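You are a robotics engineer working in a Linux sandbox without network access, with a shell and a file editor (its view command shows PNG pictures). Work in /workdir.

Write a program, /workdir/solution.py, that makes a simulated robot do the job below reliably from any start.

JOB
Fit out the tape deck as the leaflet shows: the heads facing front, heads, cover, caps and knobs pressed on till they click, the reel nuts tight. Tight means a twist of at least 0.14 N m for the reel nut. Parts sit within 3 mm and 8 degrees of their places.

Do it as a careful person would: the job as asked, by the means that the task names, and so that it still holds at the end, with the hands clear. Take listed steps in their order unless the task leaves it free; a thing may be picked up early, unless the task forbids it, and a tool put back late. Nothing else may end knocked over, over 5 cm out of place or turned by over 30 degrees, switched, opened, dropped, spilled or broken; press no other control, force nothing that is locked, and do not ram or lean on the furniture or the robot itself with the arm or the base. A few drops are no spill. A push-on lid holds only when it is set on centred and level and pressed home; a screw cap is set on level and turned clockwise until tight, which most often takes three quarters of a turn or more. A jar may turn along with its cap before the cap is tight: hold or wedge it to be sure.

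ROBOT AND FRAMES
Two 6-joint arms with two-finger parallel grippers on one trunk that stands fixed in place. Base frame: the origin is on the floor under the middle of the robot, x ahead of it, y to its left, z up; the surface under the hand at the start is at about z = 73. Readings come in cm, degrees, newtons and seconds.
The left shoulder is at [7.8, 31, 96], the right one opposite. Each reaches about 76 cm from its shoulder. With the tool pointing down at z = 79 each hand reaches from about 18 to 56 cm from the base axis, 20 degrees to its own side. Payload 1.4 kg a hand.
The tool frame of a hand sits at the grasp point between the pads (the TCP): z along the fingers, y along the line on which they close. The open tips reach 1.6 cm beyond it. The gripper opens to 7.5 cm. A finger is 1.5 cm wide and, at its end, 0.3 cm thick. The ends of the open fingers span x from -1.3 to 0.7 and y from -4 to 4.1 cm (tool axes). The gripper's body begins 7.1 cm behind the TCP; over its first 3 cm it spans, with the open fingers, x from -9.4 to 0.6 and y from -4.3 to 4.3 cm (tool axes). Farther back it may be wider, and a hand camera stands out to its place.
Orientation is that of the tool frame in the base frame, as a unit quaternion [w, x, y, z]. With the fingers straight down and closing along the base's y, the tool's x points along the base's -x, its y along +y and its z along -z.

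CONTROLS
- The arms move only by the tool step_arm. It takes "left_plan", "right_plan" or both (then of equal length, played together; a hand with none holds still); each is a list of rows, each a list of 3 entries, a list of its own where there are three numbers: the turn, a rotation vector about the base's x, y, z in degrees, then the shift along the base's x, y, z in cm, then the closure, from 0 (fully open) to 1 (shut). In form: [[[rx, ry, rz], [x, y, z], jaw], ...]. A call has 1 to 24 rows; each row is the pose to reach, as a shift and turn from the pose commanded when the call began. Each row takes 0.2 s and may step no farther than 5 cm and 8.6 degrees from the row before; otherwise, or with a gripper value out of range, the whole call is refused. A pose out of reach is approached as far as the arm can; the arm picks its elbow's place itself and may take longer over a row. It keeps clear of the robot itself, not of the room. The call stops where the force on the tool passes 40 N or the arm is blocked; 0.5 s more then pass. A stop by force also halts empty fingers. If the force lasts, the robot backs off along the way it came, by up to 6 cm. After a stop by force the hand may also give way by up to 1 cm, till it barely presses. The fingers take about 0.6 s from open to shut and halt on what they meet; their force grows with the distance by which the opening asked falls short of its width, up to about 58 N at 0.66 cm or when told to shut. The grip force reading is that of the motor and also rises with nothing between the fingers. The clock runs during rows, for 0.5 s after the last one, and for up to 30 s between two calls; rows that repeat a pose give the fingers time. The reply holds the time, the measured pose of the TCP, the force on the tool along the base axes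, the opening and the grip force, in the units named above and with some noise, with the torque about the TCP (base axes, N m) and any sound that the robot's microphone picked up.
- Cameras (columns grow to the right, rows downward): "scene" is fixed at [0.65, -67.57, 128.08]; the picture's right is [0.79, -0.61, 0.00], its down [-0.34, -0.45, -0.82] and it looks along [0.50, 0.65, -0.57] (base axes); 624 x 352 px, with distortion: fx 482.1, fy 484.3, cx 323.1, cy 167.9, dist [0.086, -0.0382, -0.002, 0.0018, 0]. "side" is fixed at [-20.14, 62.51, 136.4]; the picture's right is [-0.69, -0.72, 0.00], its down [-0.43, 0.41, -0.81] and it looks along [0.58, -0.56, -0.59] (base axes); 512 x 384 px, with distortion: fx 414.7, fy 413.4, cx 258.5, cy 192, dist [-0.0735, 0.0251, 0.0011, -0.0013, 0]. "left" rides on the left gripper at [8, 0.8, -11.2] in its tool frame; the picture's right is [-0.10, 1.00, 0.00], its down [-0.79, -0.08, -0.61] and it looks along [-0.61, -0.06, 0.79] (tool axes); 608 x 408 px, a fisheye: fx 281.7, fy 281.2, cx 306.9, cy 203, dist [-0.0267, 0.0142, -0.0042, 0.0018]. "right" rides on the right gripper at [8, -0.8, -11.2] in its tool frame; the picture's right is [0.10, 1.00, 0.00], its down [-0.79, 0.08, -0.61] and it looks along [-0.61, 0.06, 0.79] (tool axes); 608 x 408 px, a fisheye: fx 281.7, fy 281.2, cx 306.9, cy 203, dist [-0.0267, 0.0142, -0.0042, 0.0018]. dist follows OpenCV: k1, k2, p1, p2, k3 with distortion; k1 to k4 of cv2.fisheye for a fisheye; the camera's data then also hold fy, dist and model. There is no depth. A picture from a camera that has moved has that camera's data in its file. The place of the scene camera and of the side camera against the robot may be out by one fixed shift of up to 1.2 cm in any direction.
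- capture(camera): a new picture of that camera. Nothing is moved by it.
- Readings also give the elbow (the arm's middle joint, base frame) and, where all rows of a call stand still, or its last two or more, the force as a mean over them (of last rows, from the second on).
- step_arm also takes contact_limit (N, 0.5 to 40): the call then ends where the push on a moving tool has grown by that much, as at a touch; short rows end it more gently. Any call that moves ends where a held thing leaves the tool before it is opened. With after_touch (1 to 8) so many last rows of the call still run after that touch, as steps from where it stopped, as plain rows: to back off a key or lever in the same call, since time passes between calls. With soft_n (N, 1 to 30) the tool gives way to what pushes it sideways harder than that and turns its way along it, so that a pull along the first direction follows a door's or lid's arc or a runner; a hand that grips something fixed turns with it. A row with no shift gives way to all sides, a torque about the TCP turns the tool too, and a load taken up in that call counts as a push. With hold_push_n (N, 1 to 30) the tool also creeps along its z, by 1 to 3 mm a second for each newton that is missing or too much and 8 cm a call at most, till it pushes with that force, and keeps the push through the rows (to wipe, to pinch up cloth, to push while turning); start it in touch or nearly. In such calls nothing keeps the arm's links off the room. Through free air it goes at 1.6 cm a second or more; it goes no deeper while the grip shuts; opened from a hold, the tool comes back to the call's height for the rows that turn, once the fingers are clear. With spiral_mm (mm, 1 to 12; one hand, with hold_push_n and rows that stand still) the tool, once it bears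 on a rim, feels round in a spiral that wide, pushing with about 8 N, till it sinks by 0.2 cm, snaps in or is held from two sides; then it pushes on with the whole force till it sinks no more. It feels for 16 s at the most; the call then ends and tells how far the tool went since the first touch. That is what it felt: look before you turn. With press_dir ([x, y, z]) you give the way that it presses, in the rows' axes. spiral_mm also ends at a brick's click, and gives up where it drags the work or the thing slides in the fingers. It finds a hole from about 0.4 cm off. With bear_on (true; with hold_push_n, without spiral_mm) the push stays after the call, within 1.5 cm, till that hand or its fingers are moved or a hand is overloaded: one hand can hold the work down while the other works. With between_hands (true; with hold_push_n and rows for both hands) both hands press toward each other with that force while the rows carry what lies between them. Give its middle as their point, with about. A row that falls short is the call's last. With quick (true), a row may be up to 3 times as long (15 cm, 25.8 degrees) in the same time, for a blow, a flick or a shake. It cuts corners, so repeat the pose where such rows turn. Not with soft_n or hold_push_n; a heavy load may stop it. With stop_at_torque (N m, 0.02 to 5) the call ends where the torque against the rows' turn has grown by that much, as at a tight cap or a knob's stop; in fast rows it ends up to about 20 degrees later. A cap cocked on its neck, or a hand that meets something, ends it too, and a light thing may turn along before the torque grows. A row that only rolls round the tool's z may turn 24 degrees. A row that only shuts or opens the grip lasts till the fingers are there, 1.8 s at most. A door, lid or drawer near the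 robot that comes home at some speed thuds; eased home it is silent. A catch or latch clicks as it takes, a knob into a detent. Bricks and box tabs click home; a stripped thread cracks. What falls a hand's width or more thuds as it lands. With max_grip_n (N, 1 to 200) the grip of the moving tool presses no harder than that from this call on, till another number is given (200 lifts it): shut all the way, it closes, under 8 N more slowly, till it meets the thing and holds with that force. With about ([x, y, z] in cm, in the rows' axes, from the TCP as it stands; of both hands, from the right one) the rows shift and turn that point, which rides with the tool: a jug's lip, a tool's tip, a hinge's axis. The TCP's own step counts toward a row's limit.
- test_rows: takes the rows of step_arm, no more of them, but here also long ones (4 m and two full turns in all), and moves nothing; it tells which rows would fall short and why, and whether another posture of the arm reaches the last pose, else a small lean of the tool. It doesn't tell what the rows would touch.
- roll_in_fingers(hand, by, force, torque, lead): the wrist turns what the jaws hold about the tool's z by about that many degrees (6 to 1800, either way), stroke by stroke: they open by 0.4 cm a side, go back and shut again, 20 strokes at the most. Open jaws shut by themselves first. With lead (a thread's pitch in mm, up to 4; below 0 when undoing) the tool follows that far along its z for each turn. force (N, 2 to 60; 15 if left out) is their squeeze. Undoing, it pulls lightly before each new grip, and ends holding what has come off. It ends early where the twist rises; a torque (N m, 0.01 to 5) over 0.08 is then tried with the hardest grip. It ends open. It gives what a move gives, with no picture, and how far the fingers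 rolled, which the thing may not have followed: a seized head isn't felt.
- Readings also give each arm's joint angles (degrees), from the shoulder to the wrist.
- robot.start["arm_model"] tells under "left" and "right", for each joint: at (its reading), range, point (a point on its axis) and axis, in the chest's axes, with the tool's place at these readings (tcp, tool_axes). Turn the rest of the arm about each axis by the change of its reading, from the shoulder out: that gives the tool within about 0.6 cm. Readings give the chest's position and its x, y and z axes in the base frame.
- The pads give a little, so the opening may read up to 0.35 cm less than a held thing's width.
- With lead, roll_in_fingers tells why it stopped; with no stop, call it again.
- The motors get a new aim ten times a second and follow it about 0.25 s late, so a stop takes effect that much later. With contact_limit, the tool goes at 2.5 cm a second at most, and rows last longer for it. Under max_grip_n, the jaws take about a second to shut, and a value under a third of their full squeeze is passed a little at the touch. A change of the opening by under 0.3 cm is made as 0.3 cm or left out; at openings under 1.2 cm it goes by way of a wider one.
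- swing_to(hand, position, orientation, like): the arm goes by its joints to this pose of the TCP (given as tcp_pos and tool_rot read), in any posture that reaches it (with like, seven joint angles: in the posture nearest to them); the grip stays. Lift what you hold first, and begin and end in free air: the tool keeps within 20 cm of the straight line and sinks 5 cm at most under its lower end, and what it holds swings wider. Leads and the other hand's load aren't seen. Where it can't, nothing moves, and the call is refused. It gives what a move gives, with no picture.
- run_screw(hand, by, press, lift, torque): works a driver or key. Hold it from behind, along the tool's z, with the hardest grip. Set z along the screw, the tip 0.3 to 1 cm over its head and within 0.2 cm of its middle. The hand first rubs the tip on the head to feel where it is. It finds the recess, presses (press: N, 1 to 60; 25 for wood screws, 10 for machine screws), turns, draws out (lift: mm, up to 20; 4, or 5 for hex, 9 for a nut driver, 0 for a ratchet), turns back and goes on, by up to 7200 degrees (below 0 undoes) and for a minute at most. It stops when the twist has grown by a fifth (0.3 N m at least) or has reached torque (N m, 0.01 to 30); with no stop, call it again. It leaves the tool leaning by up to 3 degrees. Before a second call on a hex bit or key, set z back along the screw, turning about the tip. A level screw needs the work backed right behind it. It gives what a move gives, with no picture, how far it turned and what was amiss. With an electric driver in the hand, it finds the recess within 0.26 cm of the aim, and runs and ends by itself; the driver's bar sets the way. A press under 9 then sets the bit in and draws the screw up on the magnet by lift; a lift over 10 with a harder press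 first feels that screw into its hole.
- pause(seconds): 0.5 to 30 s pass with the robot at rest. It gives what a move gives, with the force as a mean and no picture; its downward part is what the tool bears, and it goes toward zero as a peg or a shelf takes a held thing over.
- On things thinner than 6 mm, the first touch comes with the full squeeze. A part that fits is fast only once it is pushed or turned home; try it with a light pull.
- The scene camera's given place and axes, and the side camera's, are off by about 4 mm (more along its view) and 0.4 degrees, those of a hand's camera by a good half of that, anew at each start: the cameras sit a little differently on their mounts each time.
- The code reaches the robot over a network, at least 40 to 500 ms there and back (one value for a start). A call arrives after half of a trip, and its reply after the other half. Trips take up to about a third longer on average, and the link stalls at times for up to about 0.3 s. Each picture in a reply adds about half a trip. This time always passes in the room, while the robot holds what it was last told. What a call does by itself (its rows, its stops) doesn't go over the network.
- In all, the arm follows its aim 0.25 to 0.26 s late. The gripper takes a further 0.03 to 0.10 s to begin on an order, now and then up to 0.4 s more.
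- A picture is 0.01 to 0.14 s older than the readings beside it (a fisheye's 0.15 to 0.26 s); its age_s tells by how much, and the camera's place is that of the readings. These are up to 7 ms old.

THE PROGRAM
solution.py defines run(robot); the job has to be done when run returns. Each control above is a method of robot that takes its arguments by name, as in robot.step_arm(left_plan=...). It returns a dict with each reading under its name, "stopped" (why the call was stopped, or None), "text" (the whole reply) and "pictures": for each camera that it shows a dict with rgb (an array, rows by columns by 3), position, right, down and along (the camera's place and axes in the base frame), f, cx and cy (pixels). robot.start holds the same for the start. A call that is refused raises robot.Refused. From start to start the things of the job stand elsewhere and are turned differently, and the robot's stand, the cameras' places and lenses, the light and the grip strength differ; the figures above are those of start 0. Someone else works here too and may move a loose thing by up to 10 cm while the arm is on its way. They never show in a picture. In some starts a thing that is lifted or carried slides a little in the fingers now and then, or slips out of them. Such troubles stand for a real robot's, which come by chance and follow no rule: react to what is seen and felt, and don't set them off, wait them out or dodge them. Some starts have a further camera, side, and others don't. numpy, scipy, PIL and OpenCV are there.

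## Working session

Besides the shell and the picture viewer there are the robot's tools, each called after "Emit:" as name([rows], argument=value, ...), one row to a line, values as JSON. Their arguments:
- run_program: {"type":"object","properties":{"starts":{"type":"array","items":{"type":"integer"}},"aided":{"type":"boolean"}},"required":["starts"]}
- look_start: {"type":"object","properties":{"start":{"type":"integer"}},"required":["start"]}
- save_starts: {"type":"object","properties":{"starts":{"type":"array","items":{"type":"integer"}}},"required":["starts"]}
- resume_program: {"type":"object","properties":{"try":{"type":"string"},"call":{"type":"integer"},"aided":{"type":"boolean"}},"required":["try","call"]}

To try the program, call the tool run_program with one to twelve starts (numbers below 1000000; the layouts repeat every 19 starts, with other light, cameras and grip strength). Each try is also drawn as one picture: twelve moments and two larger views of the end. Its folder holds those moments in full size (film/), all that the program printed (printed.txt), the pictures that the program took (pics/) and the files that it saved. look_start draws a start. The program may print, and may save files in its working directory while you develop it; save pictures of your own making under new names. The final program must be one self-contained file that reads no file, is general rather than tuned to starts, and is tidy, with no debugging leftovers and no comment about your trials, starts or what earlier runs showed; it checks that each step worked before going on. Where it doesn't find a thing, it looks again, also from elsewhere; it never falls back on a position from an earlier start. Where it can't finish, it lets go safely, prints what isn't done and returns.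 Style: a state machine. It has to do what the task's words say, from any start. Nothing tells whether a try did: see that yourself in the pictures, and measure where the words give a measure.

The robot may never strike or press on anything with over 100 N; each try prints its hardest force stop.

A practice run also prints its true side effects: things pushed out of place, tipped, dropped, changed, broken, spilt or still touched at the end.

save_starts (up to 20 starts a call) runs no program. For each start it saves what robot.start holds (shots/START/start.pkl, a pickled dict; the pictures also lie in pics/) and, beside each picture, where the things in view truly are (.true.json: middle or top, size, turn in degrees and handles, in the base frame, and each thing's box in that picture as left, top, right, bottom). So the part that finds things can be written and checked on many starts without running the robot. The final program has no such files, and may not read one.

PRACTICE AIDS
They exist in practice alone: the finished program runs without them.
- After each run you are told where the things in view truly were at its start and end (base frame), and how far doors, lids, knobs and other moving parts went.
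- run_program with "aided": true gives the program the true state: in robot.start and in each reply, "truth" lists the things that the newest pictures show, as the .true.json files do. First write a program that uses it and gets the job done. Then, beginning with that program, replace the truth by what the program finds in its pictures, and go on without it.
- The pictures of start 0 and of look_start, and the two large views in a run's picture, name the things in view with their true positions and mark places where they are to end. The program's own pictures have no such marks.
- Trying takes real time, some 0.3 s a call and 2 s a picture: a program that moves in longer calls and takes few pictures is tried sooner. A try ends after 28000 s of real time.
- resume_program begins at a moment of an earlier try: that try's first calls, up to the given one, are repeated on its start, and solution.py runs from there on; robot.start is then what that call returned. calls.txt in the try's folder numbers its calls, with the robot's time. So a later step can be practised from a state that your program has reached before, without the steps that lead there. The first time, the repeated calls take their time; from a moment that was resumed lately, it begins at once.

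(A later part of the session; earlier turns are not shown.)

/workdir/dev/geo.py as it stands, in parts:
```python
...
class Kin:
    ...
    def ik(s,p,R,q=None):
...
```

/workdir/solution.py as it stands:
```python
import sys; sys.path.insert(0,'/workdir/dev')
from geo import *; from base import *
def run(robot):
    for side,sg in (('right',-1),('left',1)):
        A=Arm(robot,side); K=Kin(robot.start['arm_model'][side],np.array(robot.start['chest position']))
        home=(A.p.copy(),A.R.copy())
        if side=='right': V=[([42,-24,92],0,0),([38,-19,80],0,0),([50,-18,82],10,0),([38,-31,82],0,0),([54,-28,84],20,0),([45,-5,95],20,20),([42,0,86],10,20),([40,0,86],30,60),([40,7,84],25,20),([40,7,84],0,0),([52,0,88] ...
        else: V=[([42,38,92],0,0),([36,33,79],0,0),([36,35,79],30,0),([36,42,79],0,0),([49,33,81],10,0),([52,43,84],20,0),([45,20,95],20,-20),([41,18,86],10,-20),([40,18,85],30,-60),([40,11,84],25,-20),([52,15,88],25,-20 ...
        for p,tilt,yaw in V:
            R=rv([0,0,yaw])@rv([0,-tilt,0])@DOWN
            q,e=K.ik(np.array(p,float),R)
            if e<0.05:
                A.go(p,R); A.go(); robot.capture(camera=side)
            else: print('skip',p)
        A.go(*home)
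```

View /workdir/v/a.png

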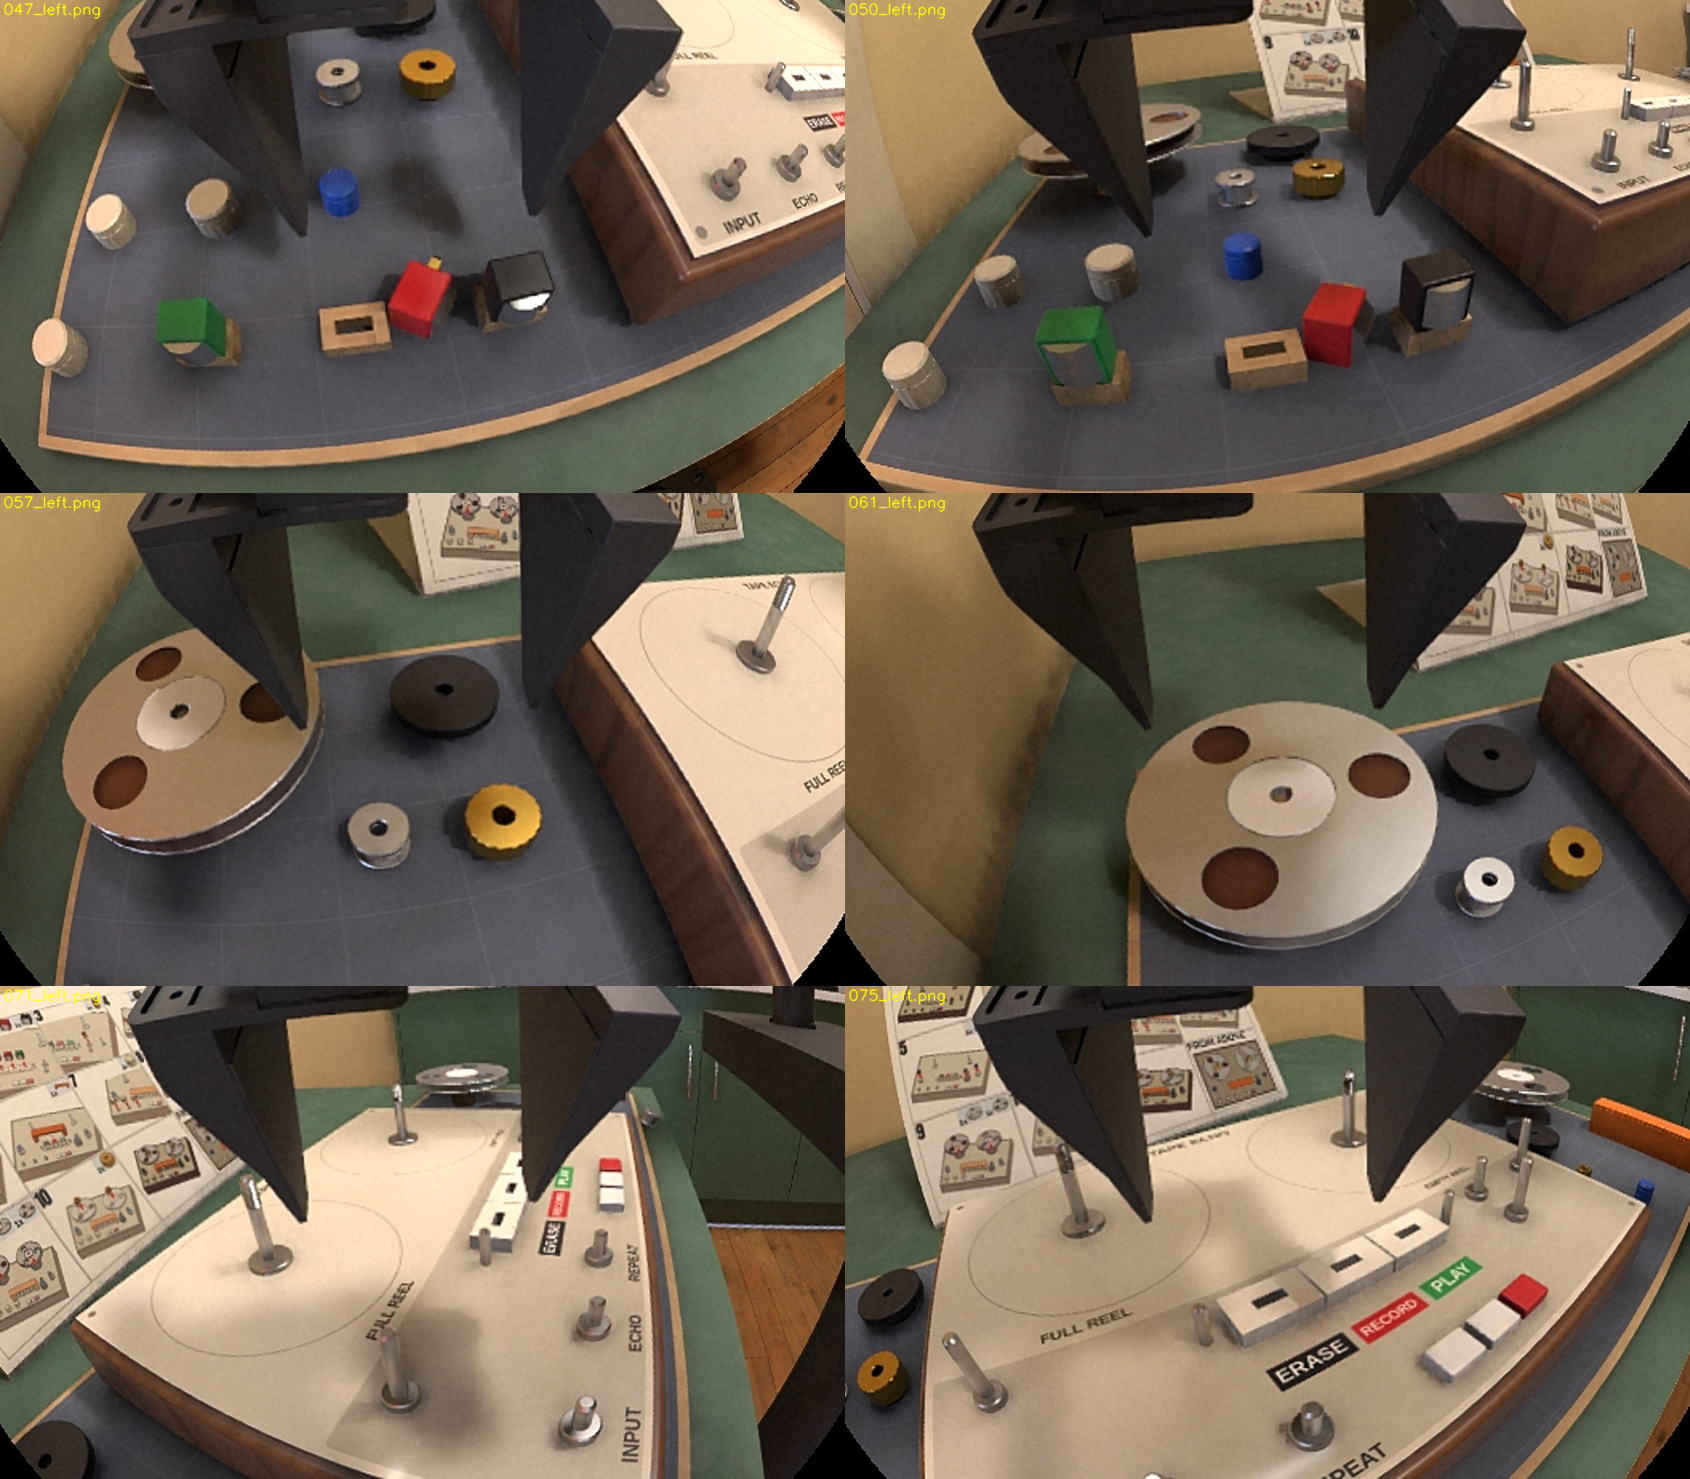

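```bash
cd /workdir; cat > /tmp/e1.py <<'E'
import sys; sys.path.insert(0,'/workdir/dev')
from geo import *; from base import *
import json
def run(robot):
    T={t['name']:t for t in robot.start['truth']}
    c=np.array(T['tape deck']['centre']); c[2]=0
    if 'full tape reel' in T: c[:2]=np.array(T['full tape reel']['centre'][:2])-[8,35.5]
    log=[]
    for side,sg in (('right',-1),('left',1)):
        A=Arm(robot,side); K=Kin(robot.start['arm_model'][side],np.array(robot.start['chest position']))
        home=(A.p.copy(),A.R.copy())
        if side=='right': V=[([-6,-32,93],10),([-10,-28,83],20),([8,-28,86],35),([-2,-10,93],35)]
        else: V=[([-6,32,93],10),([-10,33,81],25),([8,28,86],35),([-2,10,93],35)]
        for p,tilt in V:
            p=c+p
            yaw=np.degrees(np.arctan2(p[1]-30*sg,p[0]-6))
            for tilt in range(tilt,60,5):
                R=rv([0,0,yaw])@rv([0,-tilt,0])@DOWN
                q,e=K.ik(np.array(p,float),R)
                if e<0.05 and q[2]>25 and q[3]<84: break
            else:
                print('skip',p); continue
            o=A.go(p,R); pic=robot.capture(camera=side)
            log.append((side,{k:v for k,v in o.items() if k!='pictures'},pic))
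        A.go(*home)
    pickle.dump((robot.start,log),open('log.pkl','wb'))
import builtins
builtins.print=lambda *a,**k:None
E
cp /tmp/e1.py solution.py
```

```text
(no output)
```

Emit:
run_program(starts=[1,2,3,4,5,6,7,8,9], aided=true)

```text
start 1: the program ran to its end; ended at 19 s after 18 calls; force stops 0; side effects: none; picture: runs/006_start1/film.png
truly, at the start (base frame, cm): tape deck middle [49.4, 7.7, 78.7], turned -90.0 degrees; reel table middle [59.6, 34.5, 74.7], turned 7.0 degrees; full tape reel middle [57.4, 43.2, 77.7], turned -90.0 degrees; reel table middle [44.7, -23.7, 74.7], turned 119.0 degrees; empty tape reel middle [57.4, -27.8, 77.7], turned -90.0 degrees; guide roller middle [31.6, 46.0, 73.8], turned 113.0 degrees; guide roller middle [37.2, -37.8, 73.8], turned 51.0 degrees; pinch roller middle [45.6, -15.4, 74.7], turned 78.0 degrees; capstan sleeve middle [34.6, -15.0, 75.0], turned 58.0 degrees; reel nut middle [51.9, 30.5, 74.7], turned -90.0 degrees; reel nut middle [51.9, -15.1, 74.7], turned -90.0 degrees; roller cap middle [43.6, 35.1, 74.7], turned -89.0 degrees; roller cap middle [38.7, -14.5, 74.7], turned -90.0 degrees; roller cap middle [38.7, -20.3, 74.7], turned -90.0 degrees; control knob middle [43.1, 39.9, 74.7], turned 141.0 degrees; control knob middle [44.9, 47.3, 74.7], turned -90.0 degrees
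truly, at the end (base frame, cm): tape deck middle [49.4, 7.7, 78.7], turned -90.0 degrees; reel table middle [59.6, 34.5, 74.7], turned 7.0 degrees; full tape reel middle [57.4, 43.2, 77.7], turned -90.0 degrees; reel table middle [44.7, -23.7, 74.7], turned 119.0 degrees; empty tape reel middle [57.4, -27.8, 77.7], turned -90.0 degrees; guide roller middle [31.6, 46.0, 73.8], turned 113.0 degrees; guide roller middle [37.2, -37.8, 73.8], turned 51.0 degrees; pinch roller middle [45.6, -15.4, 74.7], turned 78.0 degrees; capstan sleeve middle [34.6, -15.0, 75.0], turned 58.0 degrees; reel nut middle [51.9, 30.5, 74.7], turned -90.0 degrees; reel nut middle [51.9, -15.1, 74.7], turned -90.0 degrees; roller cap middle [43.6, 35.1, 74.7], turned -89.0 degrees; roller cap middle [38.7, -14.5, 74.7], turned -90.0 degrees; roller cap middle [38.7, -20.3, 74.7], turned -90.0 degrees; control knob middle [43.1, 39.9, 74.7], turned 141.0 degrees; control knob middle [44.9, 47.3, 74.7], turned -90.0 degrees

start 2: the program ran to its end; ended at 19 s after 18 calls; force stops 0; side effects: none; picture: runs/006_start2/film.png
truly, at the start (base frame, cm): tape deck middle [44.4, 7.7, 78.7], turned -90.0 degrees; reel table middle [54.0, 32.0, 74.7], turned -156.0 degrees; full tape reel middle [52.4, 43.2, 77.7], turned -90.0 degrees; reel table middle [57.4, -19.3, 74.7], turned 85.0 degrees; empty tape reel middle [52.4, -27.8, 77.7], turned -90.0 degrees; guide roller middle [27.4, 33.6, 73.8], turned -35.0 degrees; guide roller middle [39.9, -14.5, 74.7], turned -90.0 degrees; pinch roller middle [36.6, -25.2, 74.7], turned 24.0 degrees; capstan sleeve middle [44.9, -22.5, 75.0], turned -52.0 degrees; reel nut middle [47.3, 31.8, 74.7], turned 13.0 degrees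; reel nut middle [46.9, -15.1, 74.7], turned -90.0 degrees; roller cap middle [38.1, 37.0, 74.7], turned -124.0 degrees; roller cap middle [34.2, -13.4, 74.7], turned 46.0 degrees; roller cap middle [33.7, -20.3, 74.7], turned -90.0 degrees; control knob middle [39.9, 41.5, 74.7], turned -90.0 degrees; control knob middle [39.9, 47.3, 74.7], turned -90.0 degrees
truly, at the end (base frame, cm): tape deck middle [44.4, 7.7, 78.7], turned -90.0 degrees; reel table middle [54.0, 32.0, 74.7], turned -156.0 degrees; full tape reel middle [52.4, 43.2, 77.7], turned -90.0 degrees; reel table middle [57.4, -19.3, 74.7], turned 85.0 degrees; empty tape reel middle [52.4, -27.8, 77.7], turned -90.0 degrees; guide roller middle [27.4, 33.6, 73.8], turned -35.0 degrees; guide roller middle [39.9, -14.5, 74.7], turned -90.0 degrees; pinch roller middle [36.6, -25.2, 74.7], turned 24.0 degrees; capstan sleeve middle [44.9, -22.5, 75.0], turned -52.0 degrees; reel nut middle [47.3, 31.8, 74.7], turned 13.0 degrees; reel nut middle [46.9, -15.1, 74.7], turned -90.0 degrees; roller cap middle [38.1, 37.0, 74.7], turned -124.0 degrees; roller cap middle [34.2, -13.4, 74.7], turned 46.0 degrees; roller cap middle [33.7, -20.3, 74.7], turned -90.0 degrees; control knob middle [39.9, 41.5, 74.7], turned -90.0 degrees; control knob middle [39.9, 47.3, 74.7], turned -90.0 degrees

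start 3: the program ran to its end; ended at 18 s after 18 calls; force stops 0; side effects: none; picture: runs/006_start3/film.png
truly, at the start (base frame, cm): tape deck middle [54.4, -7.3, 78.7], turned -90.0 degrees; reel table middle [64.4, 16.2, 74.7], turned -90.0 degrees; full tape reel middle [62.4, 28.2, 77.7], turned -90.0 degrees; reel table middle [64.4, -30.8, 74.7], turned -90.0 degrees; empty tape reel middle [62.4, -42.8, 77.7], turned -90.0 degrees; guide roller middle [48.2, 37.1, 73.8], turned 94.0 degrees; guide roller middle [38.0, -16.7, 74.3], turned -112.0 degrees; pinch roller middle [48.3, -40.0, 74.7], turned -30.0 degrees; capstan sleeve middle [52.8, -34.8, 75.0], turned 83.0 degrees; reel nut middle [56.9, 15.5, 74.7], turned -90.0 degrees; reel nut middle [56.9, -30.1, 74.7], turned -90.0 degrees; roller cap middle [49.9, 20.7, 74.7], turned -90.0 degrees; roller cap middle [43.7, -29.5, 74.7], turned -90.0 degrees; roller cap middle [43.7, -35.3, 74.7], turned -90.0 degrees; control knob middle [49.9, 26.5, 74.7], turned -90.0 degrees; control knob middle [49.9, 32.3, 74.7], turned -90.0 degrees
truly, at the end (base frame, cm): tape deck middle [54.4, -7.3, 78.7], turned -90.0 degrees; reel table middle [64.4, 16.2, 74.7], turned -90.0 degrees; full tape reel middle [62.4, 28.2, 77.7], turned -90.0 degrees; reel table middle [64.4, -30.8, 74.7], turned -90.0 degrees; empty tape reel middle [62.4, -42.8, 77.7], turned -90.0 degrees; guide roller middle [48.2, 37.1, 73.8], turned 94.0 degrees; guide roller middle [38.0, -16.7, 74.3], turned -112.0 degrees; pinch roller middle [48.3, -40.0, 74.7], turned -30.0 degrees; capstan sleeve middle [52.8, -34.8, 75.0], turned 83.0 degrees; reel nut middle [56.9, 15.5, 74.7], turned -90.0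 degrees; reel nut middle [56.9, -30.1, 74.7], turned -90.0 degrees; roller cap middle [49.9, 20.7, 74.7], turned -90.0 degrees; roller cap middle [43.7, -29.5, 74.7], turned -90.0 degrees; roller cap middle [43.7, -35.3, 74.7], turned -90.0 degrees; control knob middle [49.9, 26.5, 74.7], turned -90.0 degrees; control knob middle [49.9, 32.3, 74.7], turned -90.0 degrees

start 4: the program ran to its end; ended at 20 s after 18 calls; force stops 0; side effects: none; picture: runs/006_start4/film.png
truly, at the start (base frame, cm): tape deck middle [54.4, 7.7, 78.7], turned -90.0 degrees; reel table middle [66.5, 33.9, 74.7], turned 166.0 degrees; full tape reel middle [62.4, 43.2, 77.7], turned -90.0 degrees; reel table middle [64.4, -15.8, 74.7], turned -90.0 degrees; empty tape reel middle [62.4, -27.8, 77.7], turned -90.0 degrees; guide roller middle [49.9, 29.9, 74.7], turned -90.0 degrees; guide roller middle [49.9, -14.5, 74.7], turned -90.0 degrees; pinch roller middle [38.1, -19.6, 74.4], turned 102.0 degrees; capstan sleeve middle [54.0, -23.6, 75.0], turned -140.0 degrees; reel nut middle [55.4, 31.1, 74.7], turned 66.0 degrees; reel nut middle [56.9, -15.1, 74.7], turned -90.0 degrees; roller cap middle [48.7, 37.0, 74.7], turned -49.0 degrees; roller cap middle [43.7, -14.5, 74.7], turned -90.0 degrees; roller cap middle [45.3, -21.6, 74.7], turned 142.0 degrees; control knob middle [49.9, 41.5, 74.7], turned -90.0 degrees; control knob middle [49.9, 47.3, 74.7], turned -90.0 degrees
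truly, at the end (base frame, cm): tape deck middle [54.4, 7.7, 78.7], turned -90.0 degrees; reel table middle [66.5, 33.9, 74.7], turned 166.0 degrees; full tape reel middle [62.4, 43.2, 77.7], turned -90.0 degrees; reel table middle [64.4, -15.8, 74.7], turned -90.0 degrees; empty tape reel middle [62.4, -27.8, 77.7], turned -90.0 degrees; guide roller middle [49.9, 29.9, 74.7], turned -90.0 degrees; guide roller middle [49.9, -14.5, 74.7], turned -90.0 degrees; pinch roller middle [38.1, -19.6, 74.4], turned 102.0 degrees; capstan sleeve middle [54.0, -23.6, 75.0], turned -140.0 degrees; reel nut middle [55.4, 31.1, 74.7], turned 66.0 degrees; reel nut middle [56.9, -15.1, 74.7], turned -90.0 degrees; roller cap middle [48.7, 37.0, 74.7], turned -49.0 degrees; roller cap middle [43.7, -14.5, 74.7], turned -90.0 degrees; roller cap middle [45.3, -21.6, 74.7], turned 142.0 degrees; control knob middle [49.9, 41.5, 74.7], turned -90.0 degrees; control knob middle [49.9, 47.3, 74.7], turned -90.0 degrees

start 5: the program ran to its end; ended at 20 s after 18 calls; force stops 0; side effects: none; picture: runs/006_start5/film.png
truly, at the start (base frame, cm): tape deck middle [54.4, -2.3, 78.7], turned -90.0 degrees; reel table middle [64.4, 21.2, 74.7], turned -90.0 degrees; full tape reel middle [62.4, 33.2, 77.7], turned -90.0 degrees; reel table middle [64.7, -28.2, 74.7], turned 72.0 degrees; empty tape reel middle [62.4, -37.8, 77.7], turned -90.0 degrees; guide roller middle [37.3, 14.0, 73.8], turned 27.0 degrees; guide roller middle [37.7, -23.7, 73.8], turned -14.0 degrees; pinch roller middle [38.1, -37.0, 74.4], turned -103.0 degrees; capstan sleeve middle [55.5, -34.1, 75.0], turned -51.0 degrees; reel nut middle [56.9, 20.5, 74.7], turned -90.0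 degrees; reel nut middle [56.9, -25.1, 74.7], turned -90.0 degrees; roller cap middle [49.9, 25.7, 74.7], turned -90.0 degrees; roller cap middle [42.1, -23.5, 74.7], turned -33.0 degrees; roller cap middle [43.7, -30.3, 74.7], turned -90.0 degrees; control knob middle [49.9, 31.5, 74.7], turned -90.0 degrees; control knob middle [49.9, 37.3, 74.7], turned -90.0 degrees
truly, at the end (base frame, cm): tape deck middle [54.4, -2.3, 78.7], turned -90.0 degrees; reel table middle [64.4, 21.2, 74.7], turned -90.0 degrees; full tape reel middle [62.4, 33.2, 77.7], turned -90.0 degrees; reel table middle [64.7, -28.2, 74.7], turned 72.0 degrees; empty tape reel middle [62.4, -37.8, 77.7], turned -90.0 degrees; guide roller middle [37.3, 14.0, 73.8], turned 27.0 degrees; guide roller middle [37.7, -23.7, 73.8], turned -14.0 degrees; pinch roller middle [38.1, -37.0, 74.4], turned -103.0 degrees; capstan sleeve middle [55.5, -34.1, 75.0], turned -51.0 degrees; reel nut middle [56.9, 20.5, 74.7], turned -90.0 degrees; reel nut middle [56.9, -25.1, 74.7], turned -90.0 degrees; roller cap middle [49.9, 25.7, 74.7], turned -90.0 degrees; roller cap middle [42.1, -23.5, 74.7], turned -33.0 degrees; roller cap middle [43.7, -30.3, 74.7], turned -90.0 degrees; control knob middle [49.9, 31.5, 74.7], turned -90.0 degrees; control knob middle [49.9, 37.3, 74.7], turned -90.0 degrees

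start 6: the program ran to its end; ended at 24 s after 18 calls; force stops 0; side effects: none; picture: runs/006_start6/film.png
truly, at the start (base frame, cm): tape deck middle [44.4, 7.7, 78.7], turned -90.0 degrees; reel table middle [54.4, 31.2, 74.7], turned -90.0 degrees; full tape reel middle [52.4, 43.2, 77.7], turned -90.0 degrees; reel table middle [54.6, -18.6, 74.7], turned -118.0 degrees; empty tape reel middle [52.4, -27.8, 77.7], turned -90.0 degrees; guide roller middle [46.6, 35.6, 74.7], turned 134.0 degrees; guide roller middle [26.8, -20.5, 73.8], turned 49.0 degrees; pinch roller middle [42.2, -16.4, 74.7], turned 165.0 degrees; capstan sleeve middle [33.5, -27.2, 75.0], turned 160.0 degrees; reel nut middle [46.9, 30.5, 74.7], turned -90.0 degrees; reel nut middle [46.9, -15.1, 74.7], turned -90.0 degrees; roller cap middle [41.8, 35.3, 74.7], turned -86.0 degrees; roller cap middle [33.7, -14.5, 74.7], turned -90.0 degrees; roller cap middle [35.0, -20.3, 74.7], turned -159.0 degrees; control knob middle [41.5, 40.4, 74.7], turned -161.0 degrees; control knob middle [41.4, 48.9, 74.7], turned -34.0 degrees
truly, at the end (base frame, cm): tape deck middle [44.4, 7.7, 78.7], turned -90.0 degrees; reel table middle [54.4, 31.2, 74.7], turned -90.0 degrees; full tape reel middle [52.4, 43.2, 77.7], turned -90.0 degrees; reel table middle [54.6, -18.6, 74.7], turned -118.0 degrees; empty tape reel middle [52.4, -27.8, 77.7], turned -90.0 degrees; guide roller middle [46.6, 35.6, 74.7], turned 134.0 degrees; guide roller middle [26.8, -20.5, 73.8], turned 49.0 degrees; pinch roller middle [42.2, -16.4, 74.7], turned 165.0 degrees; capstan sleeve middle [33.5, -27.2, 75.0], turned 160.0 degrees; reel nut middle [46.9, 30.5, 74.7], turned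 -90.0 degrees; reel nut middle [46.9, -15.1, 74.7], turned -90.0 degrees; roller cap middle [41.8, 35.3, 74.7], turned -86.0 degrees; roller cap middle [33.7, -14.5, 74.7], turned -90.0 degrees; roller cap middle [35.0, -20.3, 74.7], turned -159.0 degrees; control knob middle [41.5, 40.4, 74.7], turned -161.0 degrees; control knob middle [41.4, 48.9, 74.7], turned -34.0 degrees

start 7: the program ran to its end; ended at 18 s after 18 calls; force stops 0; side effects: none; picture: runs/006_start7/film.png
truly, at the start (base frame, cm): tape deck middle [54.4, -7.3, 78.7], turned -90.0 degrees; reel table middle [63.4, 19.5, 74.7], turned -10.0 degrees; full tape reel middle [62.4, 28.2, 77.7], turned -90.0 degrees; reel table middle [66.1, -33.5, 74.7], turned -43.0 degrees; empty tape reel middle [62.4, -42.8, 77.7], turned -90.0 degrees; guide roller middle [36.6, 29.3, 74.1], turned 91.0 degrees; guide roller middle [49.9, -29.5, 74.7], turned -90.0 degrees; pinch roller middle [42.1, -40.8, 74.7], turned 93.0 degrees; capstan sleeve middle [46.4, -43.2, 75.0], turned 152.0 degrees; reel nut middle [56.9, 15.5, 74.7], turned -90.0 degrees; reel nut middle [56.9, -30.1, 74.7], turned -90.0 degrees; roller cap middle [47.9, 22.2, 74.7], turned 54.0 degrees; roller cap middle [43.7, -29.5, 74.7], turned -90.0 degrees; roller cap middle [43.7, -35.3, 74.7], turned -90.0 degrees; control knob middle [49.9, 26.5, 74.7], turned -90.0 degrees; control knob middle [48.8, 33.6, 74.7], turned 145.0 degrees
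truly, at the end (base frame, cm): tape deck middle [54.4, -7.3, 78.7], turned -90.0 degrees; reel table middle [63.4, 19.5, 74.7], turned -10.0 degrees; full tape reel middle [62.4, 28.2, 77.7], turned -90.0 degrees; reel table middle [66.1, -33.5, 74.7], turned -43.0 degrees; empty tape reel middle [62.4, -42.8, 77.7], turned -90.0 degrees; guide roller middle [36.6, 29.3, 74.1], turned 91.0 degrees; guide roller middle [49.9, -29.5, 74.7], turned -90.0 degrees; pinch roller middle [42.1, -40.8, 74.7], turned 93.0 degrees; capstan sleeve middle [46.4, -43.2, 75.0], turned 152.0 degrees; reel nut middle [56.9, 15.5, 74.7], turned -90.0 degrees; reel nut middle [56.9, -30.1, 74.7], turned -90.0 degrees; roller cap middle [47.9, 22.2, 74.7], turned 54.0 degrees; roller cap middle [43.7, -29.5, 74.7], turned -90.0 degrees; roller cap middle [43.7, -35.3, 74.7], turned -90.0 degrees; control knob middle [49.9, 26.5, 74.7], turned -90.0 degrees; control knob middle [48.8, 33.6, 74.7], turned 145.0 degrees

start 8: the program ran to its end; ended at 17 s after 18 calls; force stops 0; side effects: none; picture: runs/006_start8/film.png
truly, at the start (base frame, cm): tape deck middle [38.9, 6.6, 78.7], turned 1.0 degrees; reel table middle [51.1, 28.6, 74.7], turned -130.0 degrees; full tape reel middle [47.4, 43.2, 77.7], turned -90.0 degrees; reel table middle [49.4, -15.8, 74.7], turned -90.0 degrees; empty tape reel middle [47.4, -27.8, 77.7], turned -90.0 degrees; guide roller middle [40.4, 49.7, 74.7], turned -15.0 degrees; guide roller middle [33.0, -13.6, 74.7], turned -129.0 degrees; pinch roller middle [39.3, -27.4, 74.7], turned -84.0 degrees; capstan sleeve middle [43.6, -21.6, 75.0], turned -174.0 degrees; reel nut middle [41.0, 29.0, 74.7], turned 17.0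 degrees; reel nut middle [41.9, -15.1, 74.7], turned -90.0 degrees; roller cap middle [34.9, 35.7, 74.7], turned -90.0 degrees; roller cap middle [28.7, -14.5, 74.7], turned -90.0 degrees; roller cap middle [27.6, -19.5, 74.7], turned 71.0 degrees; control knob middle [34.9, 41.5, 74.7], turned -90.0 degrees; control knob middle [34.9, 47.3, 74.7], turned -90.0 degrees
truly, at the end (base frame, cm): tape deck middle [38.9, 6.6, 78.7], turned 1.0 degrees; reel table middle [51.1, 28.6, 74.7], turned -130.0 degrees; full tape reel middle [47.4, 43.2, 77.7], turned -90.0 degrees; reel table middle [49.4, -15.8, 74.7], turned -90.0 degrees; empty tape reel middle [47.4, -27.8, 77.7], turned -90.0 degrees; guide roller middle [40.4, 49.7, 74.7], turned -15.0 degrees; guide roller middle [33.0, -13.6, 74.7], turned -129.0 degrees; pinch roller middle [39.3, -27.4, 74.7], turned -84.0 degrees; capstan sleeve middle [43.6, -21.6, 75.0], turned -174.0 degrees; reel nut middle [41.0, 29.0, 74.7], turned 17.0 degrees; reel nut middle [41.9, -15.1, 74.7], turned -90.0 degrees; roller cap middle [34.9, 35.7, 74.7], turned -90.0 degrees; roller cap middle [28.7, -14.5, 74.7], turned -90.0 degrees; roller cap middle [27.6, -19.5, 74.7], turned 71.0 degrees; control knob middle [34.9, 41.5, 74.7], turned -90.0 degrees; control knob middle [34.9, 47.3, 74.7], turned -90.0 degrees

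start 9: the program ran to its end; ended at 19 s after 18 calls; force stops 0; side effects: none; picture: runs/006_start9/film.png
truly, at the start (base frame, cm): tape deck middle [54.4, -7.3, 78.7], turned -90.0 degrees; reel table middle [64.4, 16.2, 74.7], turned -90.0 degrees; full tape reel middle [62.4, 28.2, 77.7], turned -90.0 degrees; reel table middle [64.5, -32.0, 74.7], turned -62.0 degrees; empty tape reel middle [62.4, -42.8, 77.7], turned -90.0 degrees; guide roller middle [37.8, 27.5, 74.2], turned 115.0 degrees; guide roller middle [37.6, -4.3, 73.8], turned -149.0 degrees; pinch roller middle [54.4, -35.5, 74.7], turned -125.0 degrees; capstan sleeve middle [39.6, -40.8, 75.0], turned 16.0 degrees; reel nut middle [56.9, 15.5, 74.7], turned -90.0 degrees; reel nut middle [56.9, -30.1, 74.7], turned -90.0 degrees; roller cap middle [48.5, 20.2, 74.7], turned 35.0 degrees; roller cap middle [43.7, -29.5, 74.7], turned -90.0 degrees; roller cap middle [43.7, -35.3, 74.7], turned -90.0 degrees; control knob middle [49.9, 26.5, 74.7], turned -90.0 degrees; control knob middle [49.9, 32.3, 74.7], turned -90.0 degrees
truly, at the end (base frame, cm): tape deck middle [54.4, -7.3, 78.7], turned -90.0 degrees; reel table middle [64.4, 16.2, 74.7], turned -90.0 degrees; full tape reel middle [62.4, 28.2, 77.7], turned -90.0 degrees; reel table middle [64.5, -32.0, 74.7], turned -62.0 degrees; empty tape reel middle [62.4, -42.8, 77.7], turned -90.0 degrees; guide roller middle [37.8, 27.5, 74.2], turned 115.0 degrees; guide roller middle [37.6, -4.3, 73.8], turned -149.0 degrees; pinch roller middle [54.4, -35.5, 74.7], turned -125.0 degrees; capstan sleeve middle [39.6, -40.8, 75.0], turned 16.0 degrees; reel nut middle [56.9, 15.5, 74.7], turned -90.0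 degrees; reel nut middle [56.9, -30.1, 74.7], turned -90.0 degrees; roller cap middle [48.5, 20.2, 74.7], turned 35.0 degrees; roller cap middle [43.7, -29.5, 74.7], turned -90.0 degrees; roller cap middle [43.7, -35.3, 74.7], turned -90.0 degrees; control knob middle [49.9, 26.5, 74.7], turned -90.0 degrees; control knob middle [49.9, 32.3, 74.7], turned -90.0 degrees
```

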